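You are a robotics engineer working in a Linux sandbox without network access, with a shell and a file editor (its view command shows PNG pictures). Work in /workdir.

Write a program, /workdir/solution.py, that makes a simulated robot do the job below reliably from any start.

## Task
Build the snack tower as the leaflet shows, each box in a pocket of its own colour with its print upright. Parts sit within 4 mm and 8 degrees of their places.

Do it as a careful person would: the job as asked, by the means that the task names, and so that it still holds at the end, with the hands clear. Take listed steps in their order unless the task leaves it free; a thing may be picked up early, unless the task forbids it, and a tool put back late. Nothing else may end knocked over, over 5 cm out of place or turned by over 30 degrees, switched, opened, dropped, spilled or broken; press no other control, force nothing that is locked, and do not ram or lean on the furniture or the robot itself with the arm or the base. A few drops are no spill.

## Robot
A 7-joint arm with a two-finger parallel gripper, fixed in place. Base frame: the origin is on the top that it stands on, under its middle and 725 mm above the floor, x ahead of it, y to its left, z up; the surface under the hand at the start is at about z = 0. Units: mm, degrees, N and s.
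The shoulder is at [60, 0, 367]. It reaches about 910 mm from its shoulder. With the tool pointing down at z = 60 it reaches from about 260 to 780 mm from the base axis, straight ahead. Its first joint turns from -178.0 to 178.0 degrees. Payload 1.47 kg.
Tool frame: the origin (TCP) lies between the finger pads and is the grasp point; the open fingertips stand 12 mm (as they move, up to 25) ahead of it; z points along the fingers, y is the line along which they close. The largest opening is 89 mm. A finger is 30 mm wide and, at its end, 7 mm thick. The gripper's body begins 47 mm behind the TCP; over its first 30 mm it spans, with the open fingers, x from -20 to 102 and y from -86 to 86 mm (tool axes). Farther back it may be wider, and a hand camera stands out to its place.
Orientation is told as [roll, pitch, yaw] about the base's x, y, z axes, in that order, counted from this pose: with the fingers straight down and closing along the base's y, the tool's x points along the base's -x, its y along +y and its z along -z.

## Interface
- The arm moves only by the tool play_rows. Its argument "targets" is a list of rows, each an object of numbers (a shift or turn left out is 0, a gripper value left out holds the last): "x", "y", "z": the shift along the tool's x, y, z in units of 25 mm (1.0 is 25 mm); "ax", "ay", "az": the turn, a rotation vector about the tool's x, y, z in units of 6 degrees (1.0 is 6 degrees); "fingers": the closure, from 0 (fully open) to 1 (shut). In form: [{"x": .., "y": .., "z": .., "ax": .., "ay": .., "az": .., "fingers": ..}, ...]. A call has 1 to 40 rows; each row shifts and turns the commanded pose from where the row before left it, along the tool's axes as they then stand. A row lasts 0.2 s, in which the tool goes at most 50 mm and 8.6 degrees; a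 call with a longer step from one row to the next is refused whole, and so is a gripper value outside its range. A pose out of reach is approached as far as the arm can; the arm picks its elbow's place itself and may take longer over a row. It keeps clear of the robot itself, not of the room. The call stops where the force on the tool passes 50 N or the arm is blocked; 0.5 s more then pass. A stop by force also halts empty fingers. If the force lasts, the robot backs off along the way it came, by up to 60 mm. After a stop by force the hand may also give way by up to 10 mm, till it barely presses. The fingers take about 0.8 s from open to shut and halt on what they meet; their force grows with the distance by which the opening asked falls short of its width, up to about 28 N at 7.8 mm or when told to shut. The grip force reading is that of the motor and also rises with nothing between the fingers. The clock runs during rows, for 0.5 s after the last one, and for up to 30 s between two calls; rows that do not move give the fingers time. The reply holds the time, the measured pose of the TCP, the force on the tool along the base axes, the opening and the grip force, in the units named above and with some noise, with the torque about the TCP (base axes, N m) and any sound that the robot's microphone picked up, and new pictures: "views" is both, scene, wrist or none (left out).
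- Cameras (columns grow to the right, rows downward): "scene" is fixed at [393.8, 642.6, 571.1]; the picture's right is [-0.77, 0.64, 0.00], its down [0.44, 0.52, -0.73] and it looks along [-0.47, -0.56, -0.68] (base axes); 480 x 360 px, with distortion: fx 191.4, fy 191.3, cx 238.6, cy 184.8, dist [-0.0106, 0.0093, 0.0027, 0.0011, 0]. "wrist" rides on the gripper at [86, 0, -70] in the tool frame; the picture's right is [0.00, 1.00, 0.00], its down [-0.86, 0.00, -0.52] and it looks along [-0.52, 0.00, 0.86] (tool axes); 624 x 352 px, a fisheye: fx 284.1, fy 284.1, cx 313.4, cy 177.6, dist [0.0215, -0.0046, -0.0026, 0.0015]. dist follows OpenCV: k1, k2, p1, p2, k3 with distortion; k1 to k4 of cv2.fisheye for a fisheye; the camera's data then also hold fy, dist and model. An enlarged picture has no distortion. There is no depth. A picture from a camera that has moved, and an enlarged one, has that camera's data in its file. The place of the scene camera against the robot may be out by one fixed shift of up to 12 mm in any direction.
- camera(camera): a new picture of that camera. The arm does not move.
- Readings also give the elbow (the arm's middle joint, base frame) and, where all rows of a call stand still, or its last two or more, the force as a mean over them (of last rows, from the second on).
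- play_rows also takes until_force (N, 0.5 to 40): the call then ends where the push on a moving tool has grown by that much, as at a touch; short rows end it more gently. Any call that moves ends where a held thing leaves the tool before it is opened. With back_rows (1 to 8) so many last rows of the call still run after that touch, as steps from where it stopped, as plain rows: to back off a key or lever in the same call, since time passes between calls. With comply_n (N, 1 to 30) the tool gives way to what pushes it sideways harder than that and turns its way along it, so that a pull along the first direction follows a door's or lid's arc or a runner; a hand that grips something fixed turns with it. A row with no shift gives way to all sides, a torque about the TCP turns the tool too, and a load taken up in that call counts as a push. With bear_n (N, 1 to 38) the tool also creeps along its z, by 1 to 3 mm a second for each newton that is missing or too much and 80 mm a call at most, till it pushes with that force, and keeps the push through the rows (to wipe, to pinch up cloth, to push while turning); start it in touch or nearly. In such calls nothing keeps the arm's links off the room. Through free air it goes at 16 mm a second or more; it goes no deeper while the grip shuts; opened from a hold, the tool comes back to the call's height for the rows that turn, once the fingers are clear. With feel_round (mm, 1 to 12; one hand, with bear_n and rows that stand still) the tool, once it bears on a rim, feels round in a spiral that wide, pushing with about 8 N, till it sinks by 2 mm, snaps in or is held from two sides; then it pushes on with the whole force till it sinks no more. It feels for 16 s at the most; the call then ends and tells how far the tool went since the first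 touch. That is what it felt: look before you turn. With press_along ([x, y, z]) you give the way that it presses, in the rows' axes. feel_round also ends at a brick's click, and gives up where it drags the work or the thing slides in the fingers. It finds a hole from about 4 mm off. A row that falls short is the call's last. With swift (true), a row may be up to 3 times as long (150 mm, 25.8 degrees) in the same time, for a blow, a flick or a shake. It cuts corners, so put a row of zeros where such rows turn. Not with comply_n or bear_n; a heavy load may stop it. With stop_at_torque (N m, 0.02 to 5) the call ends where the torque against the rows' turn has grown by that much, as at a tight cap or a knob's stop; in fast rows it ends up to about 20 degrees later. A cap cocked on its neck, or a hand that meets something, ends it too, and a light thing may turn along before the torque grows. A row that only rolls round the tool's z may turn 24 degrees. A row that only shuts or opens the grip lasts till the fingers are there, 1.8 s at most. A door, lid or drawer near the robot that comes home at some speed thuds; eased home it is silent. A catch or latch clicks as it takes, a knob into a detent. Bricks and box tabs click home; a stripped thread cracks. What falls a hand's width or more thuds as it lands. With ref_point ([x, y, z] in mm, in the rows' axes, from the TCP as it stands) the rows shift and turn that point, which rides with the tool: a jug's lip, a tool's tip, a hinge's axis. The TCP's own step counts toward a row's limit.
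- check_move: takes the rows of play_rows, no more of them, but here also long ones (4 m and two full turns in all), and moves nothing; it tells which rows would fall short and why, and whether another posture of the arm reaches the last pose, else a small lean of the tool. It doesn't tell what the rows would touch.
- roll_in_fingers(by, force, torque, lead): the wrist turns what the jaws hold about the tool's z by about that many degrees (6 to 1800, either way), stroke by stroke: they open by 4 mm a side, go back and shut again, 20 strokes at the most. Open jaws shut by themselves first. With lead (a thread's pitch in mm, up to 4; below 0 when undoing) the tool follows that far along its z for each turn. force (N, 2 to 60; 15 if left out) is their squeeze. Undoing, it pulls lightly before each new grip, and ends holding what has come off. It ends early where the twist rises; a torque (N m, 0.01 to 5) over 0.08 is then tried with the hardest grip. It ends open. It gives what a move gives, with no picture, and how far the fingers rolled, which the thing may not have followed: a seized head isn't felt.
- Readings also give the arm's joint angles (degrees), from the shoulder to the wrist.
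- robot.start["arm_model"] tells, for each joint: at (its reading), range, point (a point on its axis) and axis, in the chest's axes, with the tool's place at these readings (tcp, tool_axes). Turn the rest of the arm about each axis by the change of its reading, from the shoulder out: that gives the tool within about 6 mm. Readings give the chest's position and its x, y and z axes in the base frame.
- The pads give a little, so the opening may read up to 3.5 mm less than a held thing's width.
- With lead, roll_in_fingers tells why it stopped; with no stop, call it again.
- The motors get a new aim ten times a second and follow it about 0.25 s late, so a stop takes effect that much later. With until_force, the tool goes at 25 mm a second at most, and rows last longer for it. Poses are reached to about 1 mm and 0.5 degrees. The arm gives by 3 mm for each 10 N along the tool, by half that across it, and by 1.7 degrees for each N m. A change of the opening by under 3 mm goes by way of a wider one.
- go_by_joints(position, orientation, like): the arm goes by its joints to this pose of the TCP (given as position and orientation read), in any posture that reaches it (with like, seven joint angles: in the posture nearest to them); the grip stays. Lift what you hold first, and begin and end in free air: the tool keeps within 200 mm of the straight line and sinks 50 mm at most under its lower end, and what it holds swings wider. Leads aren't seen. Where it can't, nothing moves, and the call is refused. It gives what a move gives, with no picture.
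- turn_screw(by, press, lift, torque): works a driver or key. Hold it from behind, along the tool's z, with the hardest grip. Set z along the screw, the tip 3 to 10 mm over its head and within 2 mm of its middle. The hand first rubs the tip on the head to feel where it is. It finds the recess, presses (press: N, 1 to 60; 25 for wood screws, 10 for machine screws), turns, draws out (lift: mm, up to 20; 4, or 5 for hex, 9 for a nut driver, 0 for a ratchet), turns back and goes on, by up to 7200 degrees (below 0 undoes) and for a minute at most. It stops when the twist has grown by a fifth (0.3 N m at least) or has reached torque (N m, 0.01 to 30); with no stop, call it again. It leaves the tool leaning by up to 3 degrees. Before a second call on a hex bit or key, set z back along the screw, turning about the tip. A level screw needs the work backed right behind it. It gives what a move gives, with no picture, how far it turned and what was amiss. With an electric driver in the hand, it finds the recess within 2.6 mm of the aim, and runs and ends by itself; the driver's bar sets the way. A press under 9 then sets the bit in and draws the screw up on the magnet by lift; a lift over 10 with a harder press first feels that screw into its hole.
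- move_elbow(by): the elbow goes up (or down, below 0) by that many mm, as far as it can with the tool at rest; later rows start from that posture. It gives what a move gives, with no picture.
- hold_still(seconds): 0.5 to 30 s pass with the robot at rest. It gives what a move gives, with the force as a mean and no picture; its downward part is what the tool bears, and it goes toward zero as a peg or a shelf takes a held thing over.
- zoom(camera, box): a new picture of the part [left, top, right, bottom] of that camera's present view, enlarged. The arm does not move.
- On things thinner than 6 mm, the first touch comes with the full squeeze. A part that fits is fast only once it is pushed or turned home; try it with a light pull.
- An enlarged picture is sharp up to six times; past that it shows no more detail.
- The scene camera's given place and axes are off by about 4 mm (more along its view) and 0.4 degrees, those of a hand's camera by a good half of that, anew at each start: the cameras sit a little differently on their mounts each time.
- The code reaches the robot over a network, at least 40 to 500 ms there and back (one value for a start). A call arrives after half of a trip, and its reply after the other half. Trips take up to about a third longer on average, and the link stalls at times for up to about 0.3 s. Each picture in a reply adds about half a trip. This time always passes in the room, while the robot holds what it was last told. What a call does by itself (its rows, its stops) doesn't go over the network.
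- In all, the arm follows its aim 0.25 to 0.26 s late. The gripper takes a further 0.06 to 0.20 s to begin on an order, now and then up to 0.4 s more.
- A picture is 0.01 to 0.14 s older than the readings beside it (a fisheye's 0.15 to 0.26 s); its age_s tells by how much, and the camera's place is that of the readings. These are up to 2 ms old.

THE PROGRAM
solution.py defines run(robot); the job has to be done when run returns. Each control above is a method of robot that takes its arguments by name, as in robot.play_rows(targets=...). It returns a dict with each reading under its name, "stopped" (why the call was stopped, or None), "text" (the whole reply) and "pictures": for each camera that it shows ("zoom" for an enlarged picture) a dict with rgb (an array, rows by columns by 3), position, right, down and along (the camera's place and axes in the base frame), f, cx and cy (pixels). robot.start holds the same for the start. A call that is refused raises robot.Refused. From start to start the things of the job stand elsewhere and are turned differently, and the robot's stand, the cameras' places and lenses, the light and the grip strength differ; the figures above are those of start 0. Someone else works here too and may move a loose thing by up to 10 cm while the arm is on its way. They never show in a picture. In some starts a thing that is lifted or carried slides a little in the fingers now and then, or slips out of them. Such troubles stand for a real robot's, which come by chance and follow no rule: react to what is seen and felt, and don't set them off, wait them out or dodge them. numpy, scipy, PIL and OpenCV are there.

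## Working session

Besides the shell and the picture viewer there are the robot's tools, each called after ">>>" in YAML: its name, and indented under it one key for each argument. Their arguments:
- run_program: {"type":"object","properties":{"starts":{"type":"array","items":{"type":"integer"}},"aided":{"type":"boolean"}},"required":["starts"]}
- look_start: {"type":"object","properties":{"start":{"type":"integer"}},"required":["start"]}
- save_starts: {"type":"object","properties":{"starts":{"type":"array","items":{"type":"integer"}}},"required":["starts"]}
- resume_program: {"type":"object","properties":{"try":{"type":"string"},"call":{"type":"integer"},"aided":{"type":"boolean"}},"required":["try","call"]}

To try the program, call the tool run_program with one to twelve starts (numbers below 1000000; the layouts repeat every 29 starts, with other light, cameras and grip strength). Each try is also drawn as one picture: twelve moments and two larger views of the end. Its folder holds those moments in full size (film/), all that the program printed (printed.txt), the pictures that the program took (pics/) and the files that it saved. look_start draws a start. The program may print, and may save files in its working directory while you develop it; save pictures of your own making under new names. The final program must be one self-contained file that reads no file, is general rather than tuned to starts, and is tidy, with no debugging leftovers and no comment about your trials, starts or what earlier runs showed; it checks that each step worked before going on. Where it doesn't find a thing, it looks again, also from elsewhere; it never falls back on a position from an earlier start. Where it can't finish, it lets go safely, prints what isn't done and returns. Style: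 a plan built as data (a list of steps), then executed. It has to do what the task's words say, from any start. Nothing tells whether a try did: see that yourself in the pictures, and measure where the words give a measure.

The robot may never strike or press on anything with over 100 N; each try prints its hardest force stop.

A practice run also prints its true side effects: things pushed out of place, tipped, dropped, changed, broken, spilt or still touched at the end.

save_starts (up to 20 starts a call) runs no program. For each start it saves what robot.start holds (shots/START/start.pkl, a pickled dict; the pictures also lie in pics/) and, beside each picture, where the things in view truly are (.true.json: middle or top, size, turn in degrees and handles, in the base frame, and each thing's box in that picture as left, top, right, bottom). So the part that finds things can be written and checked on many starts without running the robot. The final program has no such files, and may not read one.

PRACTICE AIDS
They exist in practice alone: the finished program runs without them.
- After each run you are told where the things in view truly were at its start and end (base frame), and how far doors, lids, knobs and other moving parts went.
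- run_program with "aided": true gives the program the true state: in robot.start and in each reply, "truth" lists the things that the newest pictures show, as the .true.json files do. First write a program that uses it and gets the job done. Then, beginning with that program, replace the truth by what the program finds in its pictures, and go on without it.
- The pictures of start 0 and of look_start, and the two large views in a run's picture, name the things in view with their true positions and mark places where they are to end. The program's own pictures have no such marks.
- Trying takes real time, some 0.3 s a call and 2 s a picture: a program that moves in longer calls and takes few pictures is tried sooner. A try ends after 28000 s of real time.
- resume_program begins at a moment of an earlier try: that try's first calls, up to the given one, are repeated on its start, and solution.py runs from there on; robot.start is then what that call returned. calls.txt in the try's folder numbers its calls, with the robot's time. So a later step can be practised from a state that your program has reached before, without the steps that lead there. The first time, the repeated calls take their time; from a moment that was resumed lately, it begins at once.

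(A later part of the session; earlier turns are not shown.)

```bash
cd /workdir; cat src/p5*
```

```text
# ---------------------------------------------------------------- finding things in pictures


class Grid:
    """Square cells over a level rectangle; arrays over it are indexed by x, then y."""

    def __init__(self, frame, half, cell):
        self.cell = cell
        self.shape = tuple(2 * int(h / cell) + 1 for h in half)
        self.frame = frame @ shift(*(-cell * (n // 2) for n in self.shape))

    def points(self, indices, z=0.0):
        indices = np.atleast_2d(indices)
        return carry(self.frame, np.c_[indices * self.cell, np.full(len(indices), z)])

    def indices(self, points):
        return carry(inverse(self.frame), points)[..., :2] / self.cell

    def warp(self, view, image, z=0.0):
        """The image laid on the level at height z; zero where the view doesn't reach."""
        local = inverse(view.pose) @ self.frame @ shift(z=z)
        plane = np.c_[local[:3, 1] * self.cell, local[:3, 0] * self.cell, local[:3, 3]]
        lens = np.array([[view.f, 0, view.centre[0]], [0, view.f, view.centre[1]], [0, 0, 1]])
        laid = cv2.warpPerspective(image, lens @ plane, self.shape[::-1], flags=cv2.INTER_LINEAR | cv2.WARP_INVERSE_MAP)
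        rows, columns = np.ogrid[:self.shape[0], :self.shape[1]]
        laid[plane[2, 0] * columns + plane[2, 1] * rows + plane[2, 2] < 20] = 0
        return laid


def backdrop(view, solids, coarse=4):
    """Per pixel, how far the view's rays go before they meet the hand, the robot or a solid, and its colour."""
    solids = solids + view.hand + [solid._replace(colour=HAND) for solid in STAND + COLUMN]
    columns, rows = (np.arange(n // coarse) * coarse + (coarse - 1) / 2 for n in view.size)
    reach, index = cast(solids, view.eye, view.rays(lattice(rows, columns)[:, ::-1]))
    colours = np.array([solid.colour for solid in solids] + [HAND], np.uint8)[index]
    return (cv2.resize(image.reshape(len(rows), -1), tuple(view.size), interpolation=cv2.INTER_NEAREST)
            for image in (np.minimum(reach, 1e5).astype(np.float32), colours))


def grown(mask, pixels):
    return cv2.dilate(mask.astype(np.uint8), np.ones((2 * pixels + 1,) * 2)) > 0


def table_signs(grid, views):
    """For each cell, which way the views grow lighter (x and y) and whether they are as bluish as the table is."""
    total, count = np.zeros(grid.shape + (3,), np.float32), np.zeros(grid.shape + (1,), np.float32)
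    for view in views:
        free = grid.warp(view, (~grown(next(backdrop(view, [])) < 1e4, 5)).astype(np.float32)) > 0.99
        free = ndimage.binary_erosion(free, iterations=3)[..., None]
        shade = grid.warp(view, np.log(cv2.blur(view.rgb, (3, 3)) + 5))
        slope = np.stack(np.gradient(cv2.blur(shade[..., 0], (3, 3))), -1)
        total += free * np.dstack([slope / (norm(slope)[..., None] + 0.08), shade[..., 2] - shade[..., 0]])
        count += free
    signs, seen = total / np.maximum(count, 1), count[..., 0] > 0
    blue = 400 * np.clip(signs[..., 2] + 0.15, 0, 0.45)
    limit = cv2.threshold(blue[seen].astype(np.uint8), 0, 1, cv2.THRESH_OTSU)[0]
    signs[..., 2] = np.clip((blue - limit) / 20, -1, 1) * seen
    return signs


def find_table(views):
    """The table's frame, and its lead over the next best: a bluish rectangle, darker than what is round it, with the arm on its front."""
    grid = Grid(shift(), (1300, 1300), 8)
    signs, middle, half = table_signs(grid, views), np.array(grid.shape) // 2, np.round(TABLE_HALF / grid.cell).astype(int)
    cells = (lattice(*map(np.arange, grid.shape)) - middle).reshape(grid.shape + (2,))
    possible = (cells[..., 0] > half[0] / 4) & (np.abs(cells) < half).all(-1)
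    scores, frames = [], []
    for yaw in range(360):
        turned = cv2.warpAffine(signs, cv2.getRotationMatrix2D(middle.tolist(), -yaw, 1), grid.shape) @ np.float32(turn("z", yaw)[:3, :3])
        score = 0.5 * ndimage.uniform_filter(turned[..., 2], 2 * half)
        for axis, length in enumerate(2 * half[::-1]):
            edge = ndimage.uniform_filter1d(turned[..., axis], length, 1 - axis) * length / (4 * half.sum())
            score += np.roll(edge, -half[axis], axis) - np.roll(edge, half[axis], axis)
        peaks = possible & (score == cv2.dilate(score, np.ones((21, 21))))
        for k in np.argsort(-score[peaks])[:2]:
            scores.append(score[peaks][k])
            frames.append(turn("z", yaw) @ shift(*cells[peaks][k] * grid.cell))
    scores, best = np.array(scores), frames[np.argmax(scores)]
    return best, scores.max() - scores[~within(np.array(frames), best, 70, 8)].max()


def paleness(view, plain, size):
    """How much each pixel looks like white card, for a thing of this size in pixels.

    Card is a little warmer in tint than the table, and mostly brighter than the plain ground round it.
    A sheen, being broader than the thing, counts as ground.
    """
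    rgb = cv2.blur(view.rgb, (3, 3)) + 6
    shade, warmth = 40 * np.log(rgb.min(-1)), np.log(rgb[..., 0] / rgb[..., 2] * TABLE_TINT[2] / TABLE_TINT[0])
    coarse, plain = shade[::8, ::8].astype(np.uint8), plain[::8, ::8]
    disc = cv2.getStructuringElement(cv2.MORPH_ELLIPSE, (int(size / 8) | 1,) * 2)
    broad = cv2.dilate(cv2.erode(np.where(plain, coarse, 255), disc) * plain, disc)
    usual = np.where(plain, coarse, int(np.median(coarse[plain])) if plain.any() else 255)
    ground = cv2.resize(np.maximum(broad, cv2.medianBlur(usual, int(np.clip(size / 3, 5, 151)) | 1)), tuple(view.size))
    return (np.clip((warmth - 0.09) / 0.06 + (shade - ground - 8) / 25 + 0.5, 0, 1)
            * np.clip((rgb.min(-1) / rgb.max(-1) - 0.76) / 0.08 + 0.5, 0, 1))


def white_balance(views, table):
    """The gains that give the table its true tint."""
    top = [block(DARK, *1.8 * TABLE_HALF, -30, 0, table)]
    pixels = np.vstack([view.raw[list(backdrop(view, top))[1] == DARK][::20] for view in views]) + 1.0
    return (TABLE_TINT / np.median(pixels / pixels[:, 1:2], 0)).astype(np.float32)


def votes_for(view, kind, colour, behind):
    """Per pixel, above zero where this colour shows and the known things don't account for it, below where it doesn't show."""
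    plain = ~grown((behind != DARK) & (behind != TAN), 3)
    size = 2 * kind.half.max() * view.f / max(view.eye[2], 150)
    votes = 1.6 * (paleness(view, plain, size) if colour == WHITE else likeness(view.rgb, colour)) - 0.6
    if kind in BOXES:
        votes = np.maximum(votes, 0.6 * paleness(view, plain, size) - 0.6)
    return np.minimum(votes, ~grown((behind == colour) | (behind == HAND) | (behind == WHITE), 3)).astype(np.float32)


class Search:
    """Looks for one kind of thing by the colours in some views, among solids that are known."""

    def __init__(self, kind, views, known):
        self.kind, self.views, self.known = kind, views, known
        telling = [solid for solid in kind.solids if solid.colour == kind.colour or solid.colour not in (TAN, WHITE, HAND)]
        self.palette = sorted({solid.colour for solid in telling})
        self.size = kind.half.max()
        skins = [skin_of(solid, max(7, self.size / 6)) for solid in telling]
        self.points, self.faces = (np.vstack(part).astype(np.float32) for part in zip(*skins))
        self.colours = np.concatenate([np.full(len(points), self.palette.index(solid.colour))
                                       for solid, (points, _) in zip(telling, skins)])
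        self.least_area = 0.1 * norm(self.faces).sum()
        self.depths, self.votes = [], []
        for view in views:
            depth, behind = backdrop(view, known)
            self.depths.append(cv2.erode(depth, np.ones((5, 5))))
            self.votes.append(np.array([votes_for(view, kind, colour, behind) for colour in self.palette]))

    def score(self, poses):
        """For each pose, the area (mm2) that the views agree with less what they don't, and the two added up."""
        agreed, seen = np.zeros((2, len(poses)))
        for view, depth, votes in zip(self.views, self.depths, self.votes):
            pixel, ahead = view.project(poses[0, :3, 3])
            if ahead < 0 or not view.shows(pixel, -3 * self.size * view.f / ahead):
                continue
            local = (inverse(view.pose) @ poses).astype(np.float32)
            points = carry(local, self.points)
            far = norm(points)
            area = np.maximum(-(points * (self.faces @ local[:, :3, :3].transpose(0, 2, 1))).sum(-1), 0) / far
            pixels = view.centre + 0.5 + view.f * points[..., :2] / np.maximum(points[..., 2:], 1)
            columns, rows = np.moveaxis(np.clip(pixels, 0, view.size - 1).astype(int), -1, 0)
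            area *= view.shows(pixels, 0) & (far < depth[rows, columns] + 10)
            area *= votes[self.colours, rows, columns]
            agreed += area.sum(1)
            seen += np.abs(area).sum(1)
        return agreed, seen

    def volume(self, grid, heights):
        """The views' mean vote for each colour, height and cell; votes against count for little."""
        total, count = np.zeros((len(self.palette), len(heights)) + grid.shape, np.float32), np.zeros((len(heights),) + grid.shape)
        flat = grid.points(lattice(*map(np.arange, grid.shape)))[:, :2].reshape(grid.shape + (2,))
        for view, depth, votes in zip(self.views, self.depths, self.votes):
            aside = norm(flat - view.eye[:2])
            for level, z in enumerate(heights):
                open_to_view = grid.warp(view, depth, z) > np.hypot(aside, view.eye[2] - z) - 14
                count[level] += open_to_view
                for colour, image in enumerate(votes):
                    laid = grid.warp(view, image, z) * open_to_view
                    total[colour, level] += np.maximum(laid, 0.25 * laid)
        return (total / (count + 0.7)).astype(np.float32)

    def guesses(self, frame, half, heights, count):
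        """For each of the most likely places within the rectangle, the best pose there for each way of resting."""
        grid = Grid(frame, half, max(4, self.size / 16))
        pitch = 2 * grid.cell
        levels = np.arange(0, min(2 * self.kind.half[2], 110) + max(heights) + pitch, pitch) + pitch / 2
        volume, span = self.volume(grid, levels), int(1.5 * self.size / grid.cell) + 2
        maps, poses = [], []
        for height, rest in product(heights, self.kind.rests):
            period = 360 / self.kind.fold if rest is self.kind.rests[0] else 360
            yaws = np.arange(-30, 31, 10) if self.kind is LEAFLET else np.arange(0, period, 10)
            turned = [shift(z=height) @ turn("z", yaw) @ resting(self.kind, rest) for yaw in yaws]
            scores = np.zeros((len(turned),) + grid.shape, np.float32)
            for pose, score in zip(turned, scores):
                points = carry(pose, self.points)
                cells = np.round(points[:, :2] / grid.cell).astype(int) + span
                kernel = np.zeros((len(self.palette), len(levels) + 1, 2 * span + 1, 2 * span + 1), np.float32)
                np.add.at(kernel, (self.colours, np.minimum(points[:, 2] // pitch, len(levels)).astype(int), *cells.T), norm(self.faces))
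                for index in np.argwhere(kernel[:, :-1].any((2, 3))):
                    score += cv2.filter2D(volume[tuple(index)], -1, kernel[tuple(index)], borderType=cv2.BORDER_CONSTANT)
            maps.append(scores.max(0))
            poses.append((np.array(turned), scores.argmax(0)))
        maps, cells = np.array(maps), lattice(*map(np.arange, grid.shape)).reshape(grid.shape + (2,))
        for _ in range(count):
            peak = np.unravel_index(maps.max(0).argmax(), grid.shape)
            near = norm(cells - peak) * grid.cell < 0.7 * self.size
            found = []
            for score, (turned, best) in zip(maps, poses):
                cell = np.unravel_index(np.where(near, score, -np.inf).argmax(), grid.shape)
                found.append(grid.frame @ shift(*np.array(cell) * grid.cell) @ turned[best[cell]])
            yield found
            maps[:, near] = -np.inf

    def climb(self, pose, spreads):
        """A pose near this one that scores best; spreads are along (mm) and about (degrees) the room's axes."""
        random, centre = np.random.default_rng(0), shift(z=self.kind.half[2])
        middle = pose @ centre
        spreads = np.r_[spreads[:3], np.radians(spreads[3:])]
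        for shrink in 0.75 ** np.arange(7):
            moves = random.normal(0, shrink, (80, 6)) * spreads
            poses = np.tile(middle, (len(moves), 1, 1))
            poses[:, :3, :3] = Rotation.from_rotvec(moves[:, 3:]).as_matrix() @ middle[:3, :3]
            poses[:, :3, 3] += moves[:, :3]
            move = moves[np.argsort(-self.score(poses @ inverse(centre))[0])[:8]].mean(0)
            middle = twist(move[3:], middle[:3, 3] + move[:3]) @ shift(*-middle[:3, 3]) @ middle
        return middle @ inverse(centre)

    def judge(self, pose, prior):
        """Fits the edges from this pose on and tells how well the result suits the views."""
        thing = Thing(self.kind, pose)
        share, count = fit(thing, self.views, self.known, prior, reach=max(5, self.size / 14))
        agreed, seen = self.score(thing.pose[None])
        return Sighting(thing, share * count / (count + 8), agreed[0], agreed[0] / (seen[0] + 1))

    def convinces(self, sighting):
        """Well matching edges make up for impure colours, and with large things pure colours for few edges."""
        if self.kind in (BASE, TIER) and sighting.share > 0.35:     # their many thin walls blur into their floors
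            return sighting.purity > -0.3 and sighting.area != 0
        least_share = 0.2 if self.size > 80 and sighting.purity > 0.3 else 0.35
        least_purity = 0.05 if sighting.share > 0.6 else 0.2
        return sighting.share > least_share and sighting.purity > least_purity and sighting.area > self.least_area


# share: of the edges that match; area and purity: what the colours say, in all and per area seen.
Sighting = namedtuple("Sighting", "thing share area purity")


def resting(kind, rest):
    """The thing's pose when it lies in this way on z = 0, with its middle over the origin."""
    pose = rest @ shift(z=-kind.half[2])
    return shift(z=-lowest(placed(kind.solids, pose))) @ pose
```

```bash
cd /workdir; cat src/p6* src/p7*
```

```text
# ---------------------------------------------------------------- what is where

FIXTURES = (LEAFLET, WAFER_BOARD, MINT_BOARD)
STOCK = {LEAFLET: 1, BASE: 1, TIER: 1, WAFER_BOARD: 1, MINT_BOARD: 1,
         RED_BOX: 4, BLUE_BOX: 4, GREEN_BOX: 4, FLOWER: 1, POST: 1}


def busyness(thing, views):
    """How much more the views vary at a board's fittings than they do all over it."""
    fittings = [carry(thing.pose, skin_of(solid, 8)[0]) for solid in thing.kind.solids[1:]]
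    groups = [carry(thing.pose, skin_of(thing.kind.solids[0], 12)[0])] + fittings
    samples = [[] for _ in groups]
    for view in views:
        shade = ndimage.gaussian_gradient_magnitude(np.log(view.rgb[..., 0] + 6), 1)
        plain = ~grown(likeness(view.rgb, TAN) < 0.3, 2)
        for points, found in zip(groups, samples):
            pixels, depth = view.project(points)
            columns, rows = pixels[view.shows(pixels) & (depth > 0)].astype(int).T
            found += list(shade[rows, columns][plain[rows, columns]])
    usual = np.percentile(samples[0] or [1], 30)
    return sum(min(np.median(found) / usual, 8) - 4 for found in samples[1:] if len(found) > 20)


class World:
    """The table and the things that are known to be on it."""

    def __init__(self, table):
        self.table, self.things = table, []

    def all_of(self, kind):
        return [thing for thing in self.things if thing.kind is kind]

    def missing(self):
        return [kind for kind, count in STOCK.items() if len(self.all_of(kind)) < count]

    def solids(self, *without):
        return [solid for thing in self.things if thing not in without for solid in thing.solids]

    def scenery(self, *without):
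        """What a picture shows besides these things."""
        return self.solids(*without) + [block(DARK, *2 * TABLE_HALF - 16, -30, 0, self.table)]

    def obstacles(self, *without):
        return self.solids(*without) + placed(ROOM, self.table)

    def ground(self, thing):
        """The height of what is under the thing: the table, a board or a floor of the tower."""
        floors = [other.solids[0] for other in self.things
                  if other.kind in (WAFER_BOARD, MINT_BOARD, BASE, TIER) and other.kind is not thing.kind]
        above = thing.middle + 5 * UP
        return 0 if thing.kind in FIXTURES + (BASE,) else max(0, above[2] - cast(floors, above, -UP[None])[0][0])

    def laid_down(self, thing):
        """The nearest pose in which the thing would lie still on the ground."""
        ups = [turn("z", yaw)[:3, :3] @ rest[2, :3] for rest in thing.kind.rests for yaw in np.arange(0, 360, 360 / thing.kind.fold)]
        up = thing.pose[2, :3]
        if thing.kind in BOXES:
            ups.append(-UP)
        if thing.kind is POST:
            ups.append(unit(up * (1, 1, 0)))
        axis = thing.pose[:3, :3] @ max(ups, key=lambda candidate: candidate @ up)
        level = twist(unit(np.cross(axis, UP)) * np.arccos(min(axis[2], 1)))
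        pose = shift(*thing.middle) @ level @ shift(*-thing.middle) @ thing.pose
        return shift(z=self.ground(thing) - lowest(placed(thing.kind.solids, pose))) @ pose

    def best_sighting(self, search, lying, leaning):
        """Of the poses that these lead to, lying still or leaning, the one that suits the views best."""
        sightings = [search.judge(self.laid_down(Thing(search.kind, pose)), RESTING) for pose in lying]
        if search.kind not in FIXTURES + (BASE,):
            starts = leaning + [max(sightings, key=lambda sighting: sighting.share).thing.pose]
            for sighting in (search.judge(pose, FREE) for pose in starts):
                sighting.thing.leans = True
                sightings.append(sighting)
        most = max(1, *(sighting.area for sighting in sightings))
        return max(sightings, key=lambda s: 2 * s.share + s.area / most - s.thing.leans * self.unsupported(s.thing, search.known))

    @staticmethod
    def unsupported(thing, solids):
        """A price for a leaning pose, which is higher if nothing is there to lean on."""
        points = carry(thing.pose, hull_of(thing.kind))
        raised = points[points[:, 2] > points[:, 2].min() + 2]
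        return 0.25 + 0.5 * (clearance([solid for solid in solids if solid.colour != DARK], raised[None], np.zeros(1))[0] > 10)

    def refined(self, search, thing):
        """The best sighting of the thing, which may lie further along, rolled or end for end, where that is hard to tell."""
        kind, poses = thing.kind, [thing.pose]
        if kind is LEAFLET:
            poses = [thing.pose @ shift(y=aside) for aside in steps(-100, 100, 20)]
        if kind in (POST, FLOWER):
            poses = [thing.pose @ turn("z", 360 / kind.fold * share) for share in (0, 0.25, 0.5, 0.75)]
        if kind is POST and tilt_of(thing.pose) > 20:
            poses += [end_for_end(kind, pose) for pose in poses]
        leaning = [thing.pose] + [search.climb(pose, np.array([4, 4, 4, 5, 5, 5])) for pose in poses] if thing.leans else []
        return self.best_sighting(search, poses, leaning)

    def discover(self, kind, views, frame=None, half=TABLE_HALF, heights=(4,)):
        """Looks for one more thing of this kind within a rectangle, and notes it if it is there."""
        search = Search(kind, views, self.scenery())
        step = max(5, search.size / 12)
        flat, free = np.array([step, step, 0, 0, 0, 10]), np.array([step, step, step, 10, 10, 10])
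        for guesses in search.guesses(self.table if frame is None else frame, half, heights, 3):
            lying = np.array([search.climb(self.laid_down(Thing(kind, pose)), flat) for pose in guesses[:len(kind.rests)]])
            leaning = np.array([search.climb(pose, free) for pose in guesses])
            leaning = search.climb(leaning[search.score(leaning)[0].argmax()], free / 2)
            sighting = self.best_sighting(search, lying[np.argsort(-search.score(lying)[0])[:3]], [leaning])
            if sighting.share < 0.6 and sighting.purity > 0.2:
                sighting = self.refined(search, sighting.thing)
            if search.convinces(sighting):
                thing = sighting.thing
                if kind in (WAFER_BOARD, MINT_BOARD):
                    ways = [Thing(board, thing.pose @ turn("z", yaw)) for board in (WAFER_BOARD, MINT_BOARD)
                            if not self.all_of(board) for yaw in (0, 90, 180, 270)]
                    thing = max(ways, key=lambda way: busyness(way, views))
                    fit(thing, views, self.scenery(), reach=8)
                thing.views = list(views)
                self.things.append(thing)
                return thing
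        return None

    def discover_all(self, views, **where):
        for kind in STOCK:
            while kind in self.missing() and self.discover(kind, views, **where):
                pass

    def riders(self, thing):
        """The thing and all that sits in it."""
        return [thing] + [rider for other in self.things if other.carrier is thing for rider in self.riders(other)]

    def move(self, thing, pose):
        change = pose @ inverse(thing.pose)
        for rider in self.riders(thing):
            rider.pose = change @ rider.pose

    def forget(self, thing):
        for rider in self.riders(thing):
            self.things.remove(rider)

    def whole(self, thing):
        """The kind that the thing makes up with all that sits in it."""
        solids = [solid for rider in self.riders(thing) for solid in placed(rider.solids, inverse(thing.pose))]
        if len(solids) == len(thing.kind.solids):
            return thing.kind
        return Kind(thing.kind.name, thing.kind.colour, solids, thing.kind.half + (0, 0, 30), 1, UPRIGHT)

    def find_again(self, thing, views):
        """Follows an upright thing that was moved a little, with all that sits in it."""
        search = Search(self.whole(thing), views, self.scenery(*self.riders(thing)))
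        poses = [search.climb(guesses[0], np.array([6, 6, 0, 0, 0, 8]))
                 for guesses in search.guesses(shift(*thing.pose[:2, 3]), (160, 160), (0,), 1)]
        best = max((search.judge(pose @ turn("z", yaw), RESTING) for pose in poses for yaw in range(0, 360, 45)),
                   key=lambda sighting: sighting.share)
        if best.share > 0.5:
            self.move(thing, best.thing.pose)

    def risk(self, places):
        """A price for carrying a thing over each place: if it slips, it bounces the further the higher it was,
        and it is hard to get back from the table's edges, the leaflet, the robot's stand and the tower."""
        below = places[:, None] * (1, 1, 0) + np.outer((5, 80), UP)
        traps = STAND + [thing.solids[thing.kind is LEAFLET] for thing in self.things if thing.kind in (LEAFLET, BASE)]
        gaps = np.minimum(clearance(traps, below, np.zeros(2), 400),
                          (TABLE_HALF - np.abs(carry(inverse(self.table), places)[:, :2])).min(1))
        height = np.maximum(places[:, 2], 0)
        return height / 100 + 6 * np.exp(-(np.maximum(gaps, 0) / (30 + 0.6 * height)) ** 2)

    def track(self, thing, views, prior=None):
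        """Brings the thing's pose up to date if the views show it near its place; None if they show too little of it."""
        if prior is None:
            prior = trust(1.5, 1.5) if thing.leans else trust((4, 4, 0.05), (0.05, 0.05, 5))
        trial = Thing(self.whole(thing), thing.pose)
        share, count = fit(trial, views, self.scenery(*self.riders(thing)), prior, reach=5)
        if count < 25:
            return None
        if share > 0.55:
            self.move(thing, trial.pose)
        return share > 0.55

    def is_gone(self, thing, view):
        """Whether the view plainly shows that the thing isn't where it was."""
        pixel, depth = view.project(thing.middle)
        if depth < 0 or not view.shows(pixel, 20):
            return False
        search = Search(thing.kind, [view], self.scenery(thing))
        agreed, seen = search.score(thing.pose[None])
        if agreed[0] > -0.5 * seen[0] or seen[0] < search.least_area / 2:
            return False
        return fit(Thing(thing.kind, thing.pose), [view], self.scenery(thing), trust(2, 2), reach=4)[0] < 0.55

    def study(self, thing, view):
        """Works out from a close view and the earlier ones just how a loose thing lies; tells whether it is there."""
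        if self.is_gone(thing, view):
            return False
        views = thing.views + [view]
        found = self.refined(Search(thing.kind, views, self.scenery(thing)), thing).thing
        thing.pose, thing.leans, thing.views = found.pose, found.leans, views
        return self.track(thing, [view]) is not False

    def print_side(self, thing):
        """Above zero if the brand, a pale band on both faces, is at the box's top end; near zero if that isn't seen."""
        half, total, weight = thing.kind.half, 0.0, 1.0
        for view, side in product(thing.views, (-1, 1)):
            band = lattice(np.linspace(-0.75, 0.75, 14), [side], np.linspace(0.62, 0.8, 5)) * half
            points = carry(thing.pose, np.vstack([band, band * (1, 1, -1)]) + (0, 0, half[2]))
            pixels, depth = view.project(points)
            square_on = side * thing.pose[:3, 1] @ unit(view.eye - thing.middle)
            reach = cast(self.solids(thing) + view.hand + STAND, view.eye, unit(points - view.eye))[0]
            seen = (view.shows(pixels) & (depth > 0) & (reach > norm(points - view.eye))).reshape(2, -1).all(0)
            if square_on > 0.2 and seen.sum() > 20:
                rgb = view.colours(pixels.reshape(2, -1, 2))[:, seen] + 3
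                paler = (rgb.min(-1) / rgb.max(-1)).mean(1) @ (1, -1)
                worth = square_on * seen.mean() * (view.f / depth.mean()) ** 2
                total, weight = total + worth * paler, weight + worth
        return total / weight


# ---------------------------------------------------------------- looking

PICTURE_LAG = 0.5      # pictures are older than the readings, so the arm rests this long (s) before each


def facing(eye, target, roll):
    """A camera's pose at the eye, looking at the target and rolled about that line."""
    along = unit(target - eye)
    right = unit(np.cross(along, (1.0, 0.01, 0.02)))
    pose = shift(*eye)
    pose[:3, :3] = np.c_[right, np.cross(along, right), along]
    return pose @ turn("z", roll)


def way_up(bearing, slant):
    """The direction that leans from straight up by the slant, toward the bearing."""
    return (turn("z", bearing) @ turn("y", slant))[:3, 2]


class Eyes:
    """Takes pictures with the hand's camera, and brings it to where it sees well."""

    def __init__(self, arm):
        self.arm, self.lens = arm, Lens()
        self.fisheye = arm.robot.start["pictures"]["wrist"]

    def shoot(self, target=None, span=None):
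        """An enlarged picture that reaches a span (mm) round the target; without one, a wide picture."""
        height, width = self.fisheye["rgb"].shape[:2]
        middle, half = np.array([self.fisheye["cx"], self.fisheye["cy"]]), 0.7 * self.fisheye["f"]
        if target is not None:
            local = carry(inverse(self.arm.pose @ MOUNT), target[None])[0]
            middle = middle + self.fisheye["f"] * np.arctan2(norm(local[:2]), local[2]) * unit(local[:2])
            half = min(half, max(24, self.fisheye["f"] * np.arctan(span / norm(local))))
        middle = np.clip(middle, 24, (width - 24, height - 24))
        box = np.r_[np.maximum(middle - half, 0), np.minimum(middle + half, (width, height))]
        time.sleep(PICTURE_LAG)
        view = View(self.arm.robot.zoom(camera="wrist", box=box.tolist())["pictures"]["zoom"], self.lens)
        view.hand = placed(finger_solids(self.arm.width) + PALM[:1], view.reported @ inverse(MOUNT))
        return view

    def go_to_see(self, target, zones, distance, cost_of, screens=()):
        """Aims the camera at the target from the cheapest direction; cost_of prices the camera's z and x axes."""
        ways = [UP] + [way_up(bearing, slant) for slant in (18, 36, 54) for bearing in range(slant, slant + 360, 40)]
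        ways = np.array(ways)[cast(screens, target, np.array(ways))[0] > distance]
        cameras = np.array([facing(target + way * distance * far, target, roll)
                            for way in ways for far in (1, 1.35) for roll in range(0, 360, 45)]).reshape(-1, 4, 4)
        cost = cost_of(cameras[:, :3, 2], cameras[:, :3, 0]) + norm(cameras[:, :3, 3] - target) / distance
        tools, solids = cameras @ inverse(MOUNT), sum(zones, [])
        roomy = np.flatnonzero(hand_gaps(solids, tools, self.arm.opening) > 25)
        order = roomy[np.argsort(cost[roomy])]
        for batch in np.array_split(order, len(order) // 60 + 1):
            q, which = self.arm.chain.postures(tools[batch])
            total = cost[batch][which] + 0.4 * self.arm.chain.strain(q) + 0.15 * np.abs(q - self.arm.q).max(1, initial=0)
            clear = np.flatnonzero(self.arm.gaps(solids, q, self.arm.opening) > 25) if len(q) else []
            for k in sorted(clear, key=total.__getitem__)[:4]:
                try:
                    self.arm.travel(zones, q[k])
                    return True
                except Trouble:
                    continue
        return False


def looking(way, right=None):
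    """A price for camera poses by how far their direction, and perhaps their roll, is from the one wanted."""
    def cost_of(ways, rights):
        cost = 4 * np.arccos((ways @ way).clip(-1, 1))
        return cost if right is None else cost + 1 - rights @ right
    return cost_of


FROM_ABOVE = looking(-UP)
```

```bash
cd /workdir; cat src/p8*
```

```text
# ---------------------------------------------------------------- planning how to take a thing and set it down

# The fingers close across this width, turned by any of the yaws about the frame's z. They aim at one of the
# heights and reach past it by one of the depths; band is the half width and the heights of what a pad can touch.
# They may come askew by the skew, or turned about the upright; the thing then tips or turns as they close on it.
Grip = namedtuple("Grip", "width yaws heights depths band cost skew frame", defaults=[0, np.eye(4)])


def box_grips(kind):
    width, thickness, height = 2 * kind.half
    heights, depths = (height - 14, height - 22, height / 2, 10), (12, 6, 3, 0, -6)
    return [Grip(thickness, (0, 180), heights, depths, (width / 2, 0, height), 0, 14),
            Grip(width, (90, 270), heights, depths, (thickness / 2, 0, height), 1.0, 9),
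            Grip(height, (0, 180), (-10, 0, 10), (6, 3, 0, -4), (thickness / 2, -width / 2, width / 2), 2.5, 7,
                 shift(z=height / 2) @ turn("x", 90) @ turn("y", 90))]


GRIPS = {**{kind: box_grips(kind) for kind in BOXES},
         POST: [Grip(42, range(0, 360, 15), (66,), (14, 4), (1, 21, 84), 0),
                Grip(42, range(0, 360, 30), (40,), (8,), (1, 21, 84), 0.5)],
         TIER: [Grip(40, range(0, 360, 15), (44,), (13, 6), (1, 28, 58), 0)],
         FLOWER: [Grip(52, range(0, 360, 60), (66,), (16, 12, 8), (15, 63, 69), 0),
                  Grip(58, range(30, 360, 60), (66,), (14, 8), (1, 63, 69), 1.5)]}

# The tool's poses in the thing's frame: entries before the fingers close, poses after.
Grasps = namedtuple("Grasps", "entries openings poses widths costs")
Move = namedtuple("Move", "cost entry opening grasp width goal to_take to_set")     # the last two: postures in free air

TIGHT, ROOMY = 2.0, 20.0       # the least gap beside a thing, and in free air


def grasps_from(kind, grip, rows, opening, upright=UP):
    """Grasps by rows of yaw, tilt, height and depth and, for the way in, skew, spin about the upright and shift aside."""
    yaw, tilt, height, depth, skew, spin, aside = rows.T
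    tip = finger_tip(grip.width)
    poses = screws(UP, yaw, height) @ screws(LEFT, tilt) @ DOWN @ screws(UP, mm=depth - tip)
    band = lattice(steps(-grip.band[0], grip.band[0], 2), steps(*grip.band[1:], 2))
    across = np.cross(poses[:, :3, 1], UP)
    touched = (band[:, :1] * across[:, None] + band[:, 1:] * UP - poses[:, None, :3, 3]) @ poses[:, :3, :3]
    touching = (np.abs(touched[..., 0]) < 15) & (touched[..., 2] < tip) & (touched[..., 2] > tip - 38)
    share = touching.sum(1) / (min(grip.band[0] + 1, 15) * min((grip.band[2] - grip.band[1]) / 2 + 1, 19))
    poses = grip.frame @ poses
    costs = grip.cost + 0.4 * (1 / np.clip(share, 0.01, 1) - 1) + np.abs(skew) / 4 + np.abs(spin) / 10 + np.abs(aside) / 4
    if kind is FLOWER:      # the camera should see the stem past the petals
        aslant = np.degrees(np.arccos(unit((poses @ MOUNT)[:, :3, 3])[:, 2]))
        costs += 4 * np.clip((38 - aslant) / 16, 0, 1) ** 2
    pivots = poses @ screws(UP, mm=(touched[..., 2] * touching).sum(1) / np.maximum(touching.sum(1), 1))
    entries = pivots @ screws(AHEAD, skew) @ screws(LEFT, mm=aside) @ inverse(pivots) @ poses
    entries[:, :3, 3] -= pivots[:, :3, 3]
    entries = screws(upright, spin) @ entries
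    entries[:, :3, 3] += pivots[:, :3, 3]
    centres, radii = hand_spheres(opening)
    fits = (share > 0.12) & (clearance(kind.solids, carry(entries, centres[radii > 1]), radii[radii > 1]) > 2.5)
    return Grasps(entries, np.full(len(rows), opening), poses, np.full(len(rows), grip.width), np.where(fits, costs, np.inf))


def gathered(sets):
    """The possible ones of several sets of grasps."""
    grasps = Grasps(*map(np.concatenate, zip(*sets)))
    return Grasps(*(field[np.isfinite(grasps.costs)] for field in grasps))


@lru_cache(maxsize=None)
def square_grasps(kind):
    return gathered(grasps_from(kind, grip, lattice(grip.yaws, range(-180, 180, 15), grip.heights, grip.depths, [0], [0], [0]), gape(grip.width))
                    for grip in GRIPS[kind])


def awkward_grasps(thing, solids, chain, random, brood=20):
    """Grasps of a box that come askew or off centre: for each way of coming, the one bred to leave the most room."""
    upright, sets = np.eye(3)[np.abs(thing.pose[2, :3]).argmax()], []
    for grip, wider in product(GRIPS[thing.kind], (0, 8)):
        opening = gape(grip.width + wider)
        low, high = np.array([(grip.band[1] - 5, -16, -grip.skew, -32, -6), (grip.band[2] + 5, 14, grip.skew, 32, 6)])
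        rows = lattice(grip.yaws, np.arange(-180, 180, 12) + random.uniform(0, 12), grip.heights[:1], [0], [0], [0], [0])
        rows = rows[np.isfinite(lean_cost(thing.pose @ grasps_from(thing.kind, grip, rows, opening).entries))]
        for spread in 0.35 * 0.83 ** np.arange(12):
            young = np.repeat(rows[:, None], brood, 1)
            young[:, 1:, 2:] = np.clip(young[:, 1:, 2:] + random.normal(0, spread, (len(rows), brood - 1, 5)) * (high - low), low, high)
            grasps = grasps_from(thing.kind, grip, young.reshape(-1, 7), opening, upright)
            costs, possible = grasps.costs, np.isfinite(grasps.costs)
            entries = thing.pose @ grasps.entries[possible]
            costs[possible] += (1.5 * np.maximum(7 - hand_gaps(solids, entries, opening), 0)
                                + np.maximum(chain.stretch(entries) - chain.LONGEST + 8, 0))
            rows = young[np.arange(len(rows)), costs.reshape(-1, brood).argmin(1)]
        sets.append(grasps_from(thing.kind, grip, rows, opening, upright))
    return gathered(grasps._replace(costs=grasps.costs + 1) for grasps in sets)


def hidden_share(kind, goal, grasp, solids):
    """How much of a thing that is held just over its goal the solids hide from the hand's camera."""
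    pose = shift(z=25) @ goal
    eye, points = (pose @ grasp @ MOUNT)[:3, 3], carry(pose, hull_of(kind))
    return (cast(solids, eye, unit(points - eye))[0] < norm(points - eye)).mean()


def lean_cost(poses):
    """A price for how far the tool leans from pointing down; it may not point up."""
    lean = 180 - tilt_of(poses)
    return np.where(lean < 96, (lean / 55) ** 2, np.inf)


def gap_cost(gaps, least, ample):
    return np.where(gaps > least, 2 * np.clip((ample - gaps) / (ample - least), 0, 1) ** 2, np.inf)


class Planner:
    def __init__(self, arm, world):
        self.arm, self.world = arm, world

    def reach(self, poses, openings, solids, widely):
        """For each pose of the open hand, what it costs to get there and the best posture for it."""
        costs, postures = np.full(len(poses), np.inf), np.zeros((len(poses), 7))
        hand = costs.copy()
        for opening in set(openings):
            same = np.flatnonzero((openings == opening) & np.isfinite(lean_cost(poses)))
            hand[same] = gap_cost(hand_gaps(solids, poses[same], opening), TIGHT, 9)
        possible = np.flatnonzero(np.isfinite(hand))
        if len(possible):
            q, which = self.arm.chain.postures(poses[possible], widely)
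            if len(q):
                total = hand[possible[which]] + self.arm.chain.strain(q) + gap_cost(self.arm.link_gaps(solids, q), 8, 35)
                order = np.argsort(-total)
                costs[possible[which[order]]], postures[possible[which[order]]] = total[order], q[order]
        return costs, postures

    def way_out(self, q, direction, least, solids, opening, load=None, left=()):
        """The posture in which a straight way from q first comes into free air, at least so far off; else None.

        load: points of what the hand holds; left: the solids of what stands between its open fingers at first.
        """
        distances = np.arange(0, least + 130, 10)
        poses = np.array([shift(*direction * d) for d in distances]) @ self.arm.chain.forward(q[None])[0][0]
        path, reached = self.arm.chain.solve(poses, np.tile(q, (len(poses), 1)))
        gaps = self.arm.gaps(solids, path, opening)
        smooth = np.abs(np.diff(path, axis=0, prepend=path[:1])).max(1) < 0.15
        passable = np.logical_and.accumulate(reached & smooth & (gaps > TIGHT - 0.5))
        if left:
            gaps = np.minimum(gaps, hand_gaps(left, poses, opening))
        if load is not None:
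            loaded = self.arm.gaps(solids, path, opening, load)
            passable &= np.logical_and.accumulate(loaded > min(loaded[0], 0) - 2.5)
            gaps = np.minimum(gaps, loaded)
        ends = np.flatnonzero(passable & (distances >= least))
        if not len(ends) or gaps[ends].max() < ROOMY / 2:
            return None
        return path[ends[np.minimum(gaps[ends], ROOMY).argmax()]]

    def way_off(self, q, solids, width, load, aslant=True):
        """The posture in free air that a held thing is lifted to: straight up or, failing that, aslant; else None."""
        directions = [UP] + [way_up(bearing, slant) for slant in (20, 55) for bearing in range(0, 360, 60)] * aslant
        ends = (self.way_out(q, direction, 30, solids, width, load) for direction in directions)
        return next((end for end in ends if end is not None), None)

    def ways(self, q, kind, grasp, width, solids, opening, aslant):
        """From the posture that holds the thing: free air for the empty hand, straight back, and with the thing."""
        pose = self.arm.chain.forward(q[None])[0][0]
        own = placed(kind.solids, pose @ inverse(grasp))
        back = self.way_out(q, -pose[:3, 2], 50, solids, opening, left=own)
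        up = None if back is None else self.way_off(q, solids, width, carry(inverse(grasp), hull_of(kind)), aslant)
        return None if up is None else (back, up)

    def cheapest(self, thing, grasps, goals, takes=None, widely=False):
        """The best move of the thing to one of the goals (poses with prices), or None; takes: postures for the grasps."""
        solids = self.world.obstacles(thing)
        poses = np.array([pose for pose, _ in goals])[:, None] @ grasps.poses
        prices = np.array([price for _, price in goals])[:, None] + grasps.costs + 1.5 * lean_cost(poses)
        order = np.argsort(prices, None)[:min(np.isfinite(prices).sum(), 2400)]
        best, leaving = None, {}
        for first in range(0, len(order), 200):
            at, by = np.unravel_index(order[first:first + 200], prices.shape)
            if best and prices[at[0], by[0]] > best.cost - 0.3:
                break
            costs, postures = self.reach(poses[at, by], gape(grasps.widths[by]), solids, widely)
            costs += prices[at, by] + (0 if takes is None else 0.3 * norm((postures - takes[by])[:, 1:6]))
            for k in np.argsort(costs)[:12]:
                if costs[k] >= (best.cost if best else np.inf):
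                    break
                details = thing.kind, grasps.poses[by[k]], grasps.widths[by[k]], solids
                if by[k] not in leaving:
                    leaving[by[k]] = (None, None) if takes is None else self.ways(takes[by[k]], *details, grasps.openings[by[k]], widely)
                cost = costs[k] + 8 * hidden_share(thing.kind, goals[at[k]][0], details[1], solids) ** 2
                arriving = leaving[by[k]] and not (best and cost >= best.cost) and self.ways(postures[k], *details, gape(details[2]), False)
                if arriving:
                    best = Move(cost, *(field[by[k]] for field in grasps[:4]), goals[at[k]][0], leaving[by[k]][0], arriving[1])
        return best

    def transfer(self, thing, choices, spurned=()):
        """The best way to take the thing and set it on a goal; the choices, lists of goals, are tried in turn.

        Grasps like the spurned ones cost more.
        """
        solids = self.world.obstacles(thing)

        @lru_cache(maxsize=None)
        def taking(widely, askew):
            grasps = awkward_grasps(thing, solids, self.arm.chain, self.arm.random) if askew else square_grasps(thing.kind)
            costs, postures = self.reach(thing.pose @ grasps.entries, grasps.openings, solids, widely)
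            costs += lean_cost(thing.pose @ grasps.entries) + sum(3.0 * within(grasps.entries, other, 12, 20) for other in spurned)
            return grasps._replace(costs=grasps.costs + costs), postures

        efforts = [(1.5, False, False), (3, True, False)] + [(8, True, True)] * (thing.kind in BOXES)
        best = None
        for goals, (excess, widely, askew) in product(filter(None, choices), efforts):
            if not best or best.cost > min(price for _, price in goals) + excess:
                priced, postures = taking(widely, askew)
                move = self.cheapest(thing, priced, goals, postures, widely)
                best = min(filter(None, (best, move)), key=lambda m: m.cost, default=None)
        return best

    def spots(self, thing, near, count=6):
        """Free places on the table, within easy reach."""
        points = carry(self.world.table, lattice(*(steps(70 - h, h - 70, 35) for h in TABLE_HALF), [0]))
        solids = self.world.solids(thing) + STAND
        room = np.min([clearance(solids, points[:, None] + z * UP, np.zeros(1), 200) for z in (5, 40, 80)], 0)
        room -= thing.kind.half[0]
        out = norm(points - (60, 0, 0))
        costs = gap_cost(room, 20, 90) + ((out - 480) / 200) ** 2 + norm(points - near) / 600
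        chosen = []
        while len(chosen) < count and np.isfinite(costs.min()):
            chosen.append((points[costs.argmin()], costs.min()))
            costs[norm(points - chosen[-1][0]) < 110] = np.inf
        return [(point, cost - chosen[0][1]) for point, cost in chosen]

    def asides(self, thing):
        """Goals on free places: standing, and dearer, lying with the top toward the robot, which makes it easy to stand up."""
        standing, lying = [], []
        for point, cost in self.spots(thing, thing.middle):
            standing += [(shift(*point) @ turn("z", yaw), cost + (12 if thing.kind is FLOWER else 5)) for yaw in range(0, 360, 30)]
            for rest, aside in product(thing.kind.rests[1:], (-40, 0, 40)):
                for pose in twins(thing.kind, resting(thing.kind, rest)):
                    heading = np.degrees(np.arctan2(-point[1], 60 - point[0]) - np.arctan2(pose[1, 2], pose[0, 2]))
                    if tilt_of(pose) < 120:
                        lying.append((shift(*point) @ turn("z", heading + aside) @ pose, cost + 14))
        return [standing, lying]
```

```bash
cd /workdir; sed -n 1,270p src/p9*
```

```text
# ---------------------------------------------------------------- the job

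# seats: where the parts go, in the frame of their carrier; depth: how far they slide in.
Step = namedtuple("Step", "text kind carrier seats depth")

PLAN = [
    Step("centre post into the base", POST, BASE, [shift(z=BASE_FLOOR)], 18),
    Step("red boxes into the red pockets", RED_BOX, BASE, [at @ shift(z=BASE_FLOOR) for at in BASE_POCKETS[0::2]], 22),
    Step("blue boxes into the blue pockets", BLUE_BOX, BASE, [at @ shift(z=BASE_FLOOR) for at in BASE_POCKETS[1::2]], 22),
    Step("upper tier onto the post", TIER, POST, [shift(z=SHOULDER)], 16),
    Step("green boxes into the green pockets", GREEN_BOX, TIER, [at @ shift(z=TIER_FLOOR) for at in TIER_POCKETS], 16),
    Step("flower into the tier's hub", FLOWER, TIER, [shift(z=STEM_SEAT)], 58 - STEM_SEAT),
]

SURVEY = [(-130, 480), (170, 480), (130, 160), (130, -160), (170, -480), (-130, -480), (-150, -130)]     # table's frame
SQUEEZE = 12.0         # the fingers are told to close this much further than a thing is wide
PROBES = [point for point in lattice(*[steps(-2.4, 2.4, 1.2)] * 2) if 0 < norm(point) < 3]     # round a seat's middle
MISHAPS = 10           # in one step, before it is given up


class Builder:
    def __init__(self, robot):
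        self.arm = Arm(robot)
        self.eyes = Eyes(self.arm)
        self.world = self.planner = self.base = None
        self.held = None          # the thing in the fingers,
        self.hold = None          # its pose in the tool's frame,
        self.held_width = None    # and its width there
        self.taken_at = None      # the tool's pose when it took that thing
        self.spurned = []         # grasps that have come to nothing since a part last went in

    # ------------------------------------------------------------ keeping the picture of the table true

    def airspace(self):
        """The zones that the arm keeps clear of on its way: what is known, and all the room that missing things might take."""
        zones, missing = [self.world.obstacles(self.held)], self.world.missing()
        if missing:
            zones.append([block(HAND, *2 * TABLE_HALF, 0, 290 if LEAFLET in missing else 112, self.world.table)])
        return zones

    def view_of(self, target, distance, cost_of=FROM_ABOVE, span=None, through=()):
        """A list with one picture of the target, or none if the camera can't get there."""
        screens = self.world.solids(*through) + STAND + COLUMN if through else STAND + COLUMN
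        if not self.eyes.go_to_see(target, self.airspace(), distance, cost_of, screens):
            return []
        return [self.eyes.shoot(target, span) if span else self.eyes.shoot()]

    def find_the_table(self):
        self.arm.fingers(OPEN)
        self.arm.line(shift(z=max(0, 390 - self.arm.pose[2, 3])) @ self.arm.pose)
        unknown = [block(HAND, 4000, 4000, -100, 290), cylinder(HAND, 3000, 0, 1500, shift(60), bore=900)]
        views, table = [], None
        for bearings, out, slant in (((-75, -15, 45, 100), 400, 0), ((-110, -60, -10, 40, 90), 700, 36)):
            for bearing in sorted(bearings, key=lambda b: -b * np.sign(self.arm.q[0])):
                if self.eyes.go_to_see((shift(60) @ turn("z", bearing) @ shift(out))[:3, 3], [unknown], 540, looking(-way_up(bearing, -slant))):
                    views.append(self.eyes.shoot())
            table, lead = find_table(views) if views else (None, 0)
            if lead > 0.12:
                break
        if table is None:
            raise Trouble("the table can't be seen")
        self.world = World(table)
        self.planner = Planner(self.arm, self.world)
        self.eyes.lens.gains = white_balance(views, self.world.table)
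        return views

    def survey(self, bearing=None):
        """Pictures of the whole table, from above or leaning toward a bearing."""
        price = FROM_ABOVE if bearing is None else looking(-way_up(bearing, 30))
        return [view for x, y in SURVEY for view in self.view_of((self.world.table @ shift(x, y))[:3, 3], 480, price)]

    def calibrate(self, views):
        """Finds how the camera sits on the hand, from views all round the base."""
        base, close = self.base, []
        for bearing, slant, roll in ((0, 0, 0), (90, 36, 90), (180, 45, 180), (270, 36, 270)):
            price = looking(-way_up(yaw_of(self.world.table) + bearing, slant), turn("z", roll)[:3, 0])
            close += self.view_of(base.middle, 290, price, 130)
        for reach in (8, 4, 2):
            fit(base, views + close, self.world.scenery(base), reach=reach, lens=self.eyes.lens)
        leaflet = self.world.all_of(LEAFLET)[0]
        fit(leaflet, views + close, self.world.scenery(leaflet), reach=10)
        return close

    def get_to_know_the_table(self):
        views = self.find_the_table()
        for bearing in (None, 0, 180):
            views += self.survey(bearing)
            for kind in (LEAFLET, BASE):
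                if kind in self.world.missing():
                    self.world.discover(kind, views)
            if not {LEAFLET, BASE} & set(self.world.missing()):
                self.base = self.world.all_of(BASE)[0]
                self.world.discover_all(views + self.calibrate(views))
                if self.world.missing():
                    self.world.discover_all(views[-len(SURVEY):] + self.survey(yaw_of(self.world.table) + 180))
                return
        raise Trouble("the base or the leaflet can't be found")

    def take_stock(self, views, **where):
        """Follows the tower, drops what the views show to be gone, and looks for all that is missing."""
        world, base = self.world, self.base
        if not views:
            raise Trouble("the camera can't get to where it would see")
        if world.track(base, views) is False:
            world.find_again(base, views)
        for thing in [thing for step in PLAN[::-1] for thing in world.all_of(step.kind)]:
            if len(world.riders(thing)) == 1 and sum(world.is_gone(thing, view) for view in views) >= min(2, len(views)):
                world.forget(thing)
        for heights in ((4,), (4, 35, 95)):
            for step in PLAN:
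                self.find_seated(step, views)
            world.discover_all(views, heights=heights, **where)

    def find_seated(self, step, views):
        """Notes missing parts that turn out to sit in the step's seats."""
        for seat in self.free_seats(step):
            if step.kind in self.world.missing():
                search = Search(step.kind, views, self.world.scenery())
                sighting = max((search.judge(seat @ turn("z", yaw), trust(2, 3)) for yaw in (0, 30)[:1 + (step.kind is FLOWER)]),
                               key=lambda s: s.share)
                if sighting.share > 0.68 and sighting.purity > -0.6 and self.sits(sighting.thing, seat):
                    self.note_seated(sighting.thing, seat, self.world.all_of(step.carrier)[0])
                    self.world.things.append(sighting.thing)

    def search_near(self, point):
        """Looks round a point from three sides, and then all over the table if things are still missing."""
        self.arm.fingers(OPEN)
        point = point * (1, 1, 0)
        views = [view for bearing in (60, 180, 300)
                 for view in self.view_of(point, 400, looking(-way_up(yaw_of(self.world.table) + bearing, 30)))]
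        self.take_stock(views, frame=shift(*point), half=(260, 260))

    def search_everywhere(self, kind):
        """Looks over the table, each time from elsewhere, till a missing thing of this kind is found."""
        self.arm.fingers(OPEN)
        views, before = [], len(self.world.all_of(kind))
        for bearing in (None, 0, 120, 240):
            views = views[-len(SURVEY):] + self.survey(bearing)
            self.take_stock(views)
            if len(self.world.all_of(kind)) > before or kind not in self.world.missing():
                return
        raise Trouble(f"a {kind.name} can't be found")

    def lost(self, thing, why):
        place = thing.middle
        self.world.forget(thing)
        return Missing(f"the {thing.kind.name} {why}", place)

    def confirm(self, thing, view):
        """Brings the thing's pose up to date, if the view shows it."""
        found = self.world.track(thing, [view])
        if found is False or (found is None and self.world.is_gone(thing, view)):
            raise self.lost(thing, "isn't where it was")

    def examine(self, thing):
        """Looks closely at a loose thing, to know just how it lies and which end is up."""
        last_way = None
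        for _ in range(3):
            def price(ways, _):
                cost = 1.5 * np.arccos(-ways[:, 2])
                if thing.kind in BOXES:
                    cost += 8 * np.maximum(0.55 - np.abs(ways @ thing.pose[:3, 1]), 0)
                return cost if last_way is None else cost + 12 * np.maximum(ways @ last_way - 0.8, 0)
            views = self.view_of(thing.middle, 240, price, thing.kind.half.max() + 45, through=[thing])
            if not views:
                break
            if not self.world.study(thing, views[0]):
                raise self.lost(thing, "isn't where it was")
            side = self.world.print_side(thing) if thing.kind in BOXES else 1
            if side < 0:
                thing.pose = end_for_end(thing.kind, thing.pose)
            if abs(side) > 0.06 and (last_way is not None or tilt_of(thing.pose) < 1):
                return
            last_way = views[0].pose[:3, 2]

    # ------------------------------------------------------------ seats

    def free_seats(self, step):
        taken = [thing.pose[:3, 3] for thing in self.world.all_of(step.kind) if thing.carrier]
        seats = [carrier.pose @ seat for carrier in self.world.all_of(step.carrier) for seat in step.seats
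                 if carrier.carrier or carrier.kind is BASE]
        return [seat for seat in seats if all(norm(seat[:3, 3] - place) > 15 for place in taken)]

    @staticmethod
    def sits(thing, seat):
        centre = shift(z=thing.kind.half[2])
        twin = nearest_twin(thing.kind, seat, thing.pose)
        if thing.kind is FLOWER:
            return norm(thing.middle - (seat @ centre)[:3, 3]) < 4 and tilt_of(thing.pose) < 7
        return within(thing.pose @ centre, twin @ centre, 3.5, 7)

    @staticmethod
    def note_seated(thing, seat, carrier):
        """The thing stands level in its seat, a little toward where it was seen."""
        aside = (thing.middle - seat[:3, 3])[:2] / 2
        thing.pose, thing.carrier, thing.leans = shift(*aside) @ nearest_twin(thing.kind, seat, thing.pose), carrier, False

    def seat_goals(self, step, thing):
        """The free seats that no stray thing lies across."""
        strays = [solid for other in self.world.things if other is not thing and not other.carrier
                  and other.kind is not BASE for solid in other.solids]
        seats = [seat for seat in self.free_seats(step)
                 if clearance(strays, carry(seat, hull_of(step.kind))[None], np.zeros(1))[0] > 1]
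        return [(twin, 0) for seat in seats for twin in twins(step.kind, seat)]

    # ------------------------------------------------------------ handling

    def go(self, goal, why, **options):
        self.arm.line(goal, **options)
        if self.arm.reply["stopped"] or not within(self.arm.pose, goal, 8, 4):
            raise Trouble(f"{why}: {self.arm.reply['stopped'] or 'the arm fell short'}")

    def take(self, thing, move):
        arm, planned = self.arm, thing.pose @ move.entry
        arm.fingers(move.opening)
        arm.travel(self.airspace(), move.to_take)
        self.confirm(thing, self.eyes.shoot())
        goal, away = thing.pose @ move.entry, arm.aim
        if not within(goal, planned, 5, 10) or hand_gaps(self.world.obstacles(thing), goal[None], arm.opening)[0] < TIGHT / 2:
            thing.views = []
            raise Trouble(f"the {thing.kind.name} has shifted")
        arm.settle(goal @ shift(z=-apart(goal, arm.pose)[0]))
        if not arm.line(goal @ inverse(arm.pose) @ arm.aim, pitch=5, until_force=5):
            arm.line(away)
            raise self.lost(thing, "was touched too early")
        arm.settle(goal)
        arm.fingers(move.width - SQUEEZE)
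        if not -6 < arm.width - move.width < 4:
            arm.fingers(max(gape(arm.width), move.opening))
            arm.line(away)
            raise self.lost(thing, "wasn't gripped well")
        self.held, self.hold, self.held_width = thing, inverse(arm.pose) @ goal @ inverse(move.grasp), move.width
        self.taken_at, arm.opening, thing.views, thing.carrier = arm.pose, move.width, [], None
        self.lift()

    def load(self):
        return carry(self.hold, hull_of(self.held.kind))

    def lift(self):
        up = self.planner.way_off(self.arm.q, self.world.obstacles(self.held), self.held_width, self.load())
        rise = 40 * UP if up is None else self.arm.chain.forward(up[None])[0][0, :3, 3] - self.arm.pose[:3, 3]
        self.go(shift(*rise) @ self.arm.aim, "lifting", pitch=15)
        self.check_grip()

    def carry_to(self, posture):
        self.arm.travel(self.airspace(), posture, self.load(), self.world.risk)

    def check_grip(self):
        """Notes where the held thing is now, or that it has left the fingers."""
        thing = self.held
        thing.pose = self.arm.pose @ self.hold
        if self.arm.width < self.held_width - SQUEEZE + 2:
            self.held = None
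            raise self.lost(thing, "slipped out")

    def measure_hold(self, view):
        """Finds how the thing lies in the fingers."""
        self.check_grip()
        thing, scenery = self.held, self.world.scenery(self.held)
        downs = np.array([UP, self.arm.pose[:3, :3] @ self.taken_at[2, :3]])     # it may have slid along either
        spread = np.linalg.inv(trust((1.2, 0.7, 1.2), (1.5, 1.2 + 2 * norm(downs[0] - downs[1]), 2), self.arm.pose))
        spread[:3, :3] += 8 * downs.T @ downs
        trial = Thing(thing.kind, thing.pose)
        share, _ = fit(trial, [view], scenery, np.linalg.inv(spread), reach=5)
        if share < 0.75:
            for slide, swing, tip in product((0, 8, 16), (0, -12, 12, -24, 24), (0, -9, 9)):
                slipped = shift(z=10) @ turn("y", swing) @ turn("x", tip) @ shift(z=-10) @ self.hold
                other = Thing(thing.kind, shift(z=-slide) @ self.arm.pose @ slipped)
                other_share, _ = fit(other, [view], scenery, trust((4, 0.7, 4), (3, 6, 3), self.arm.pose), reach=6)
                if other_share > share + 0.08:
```

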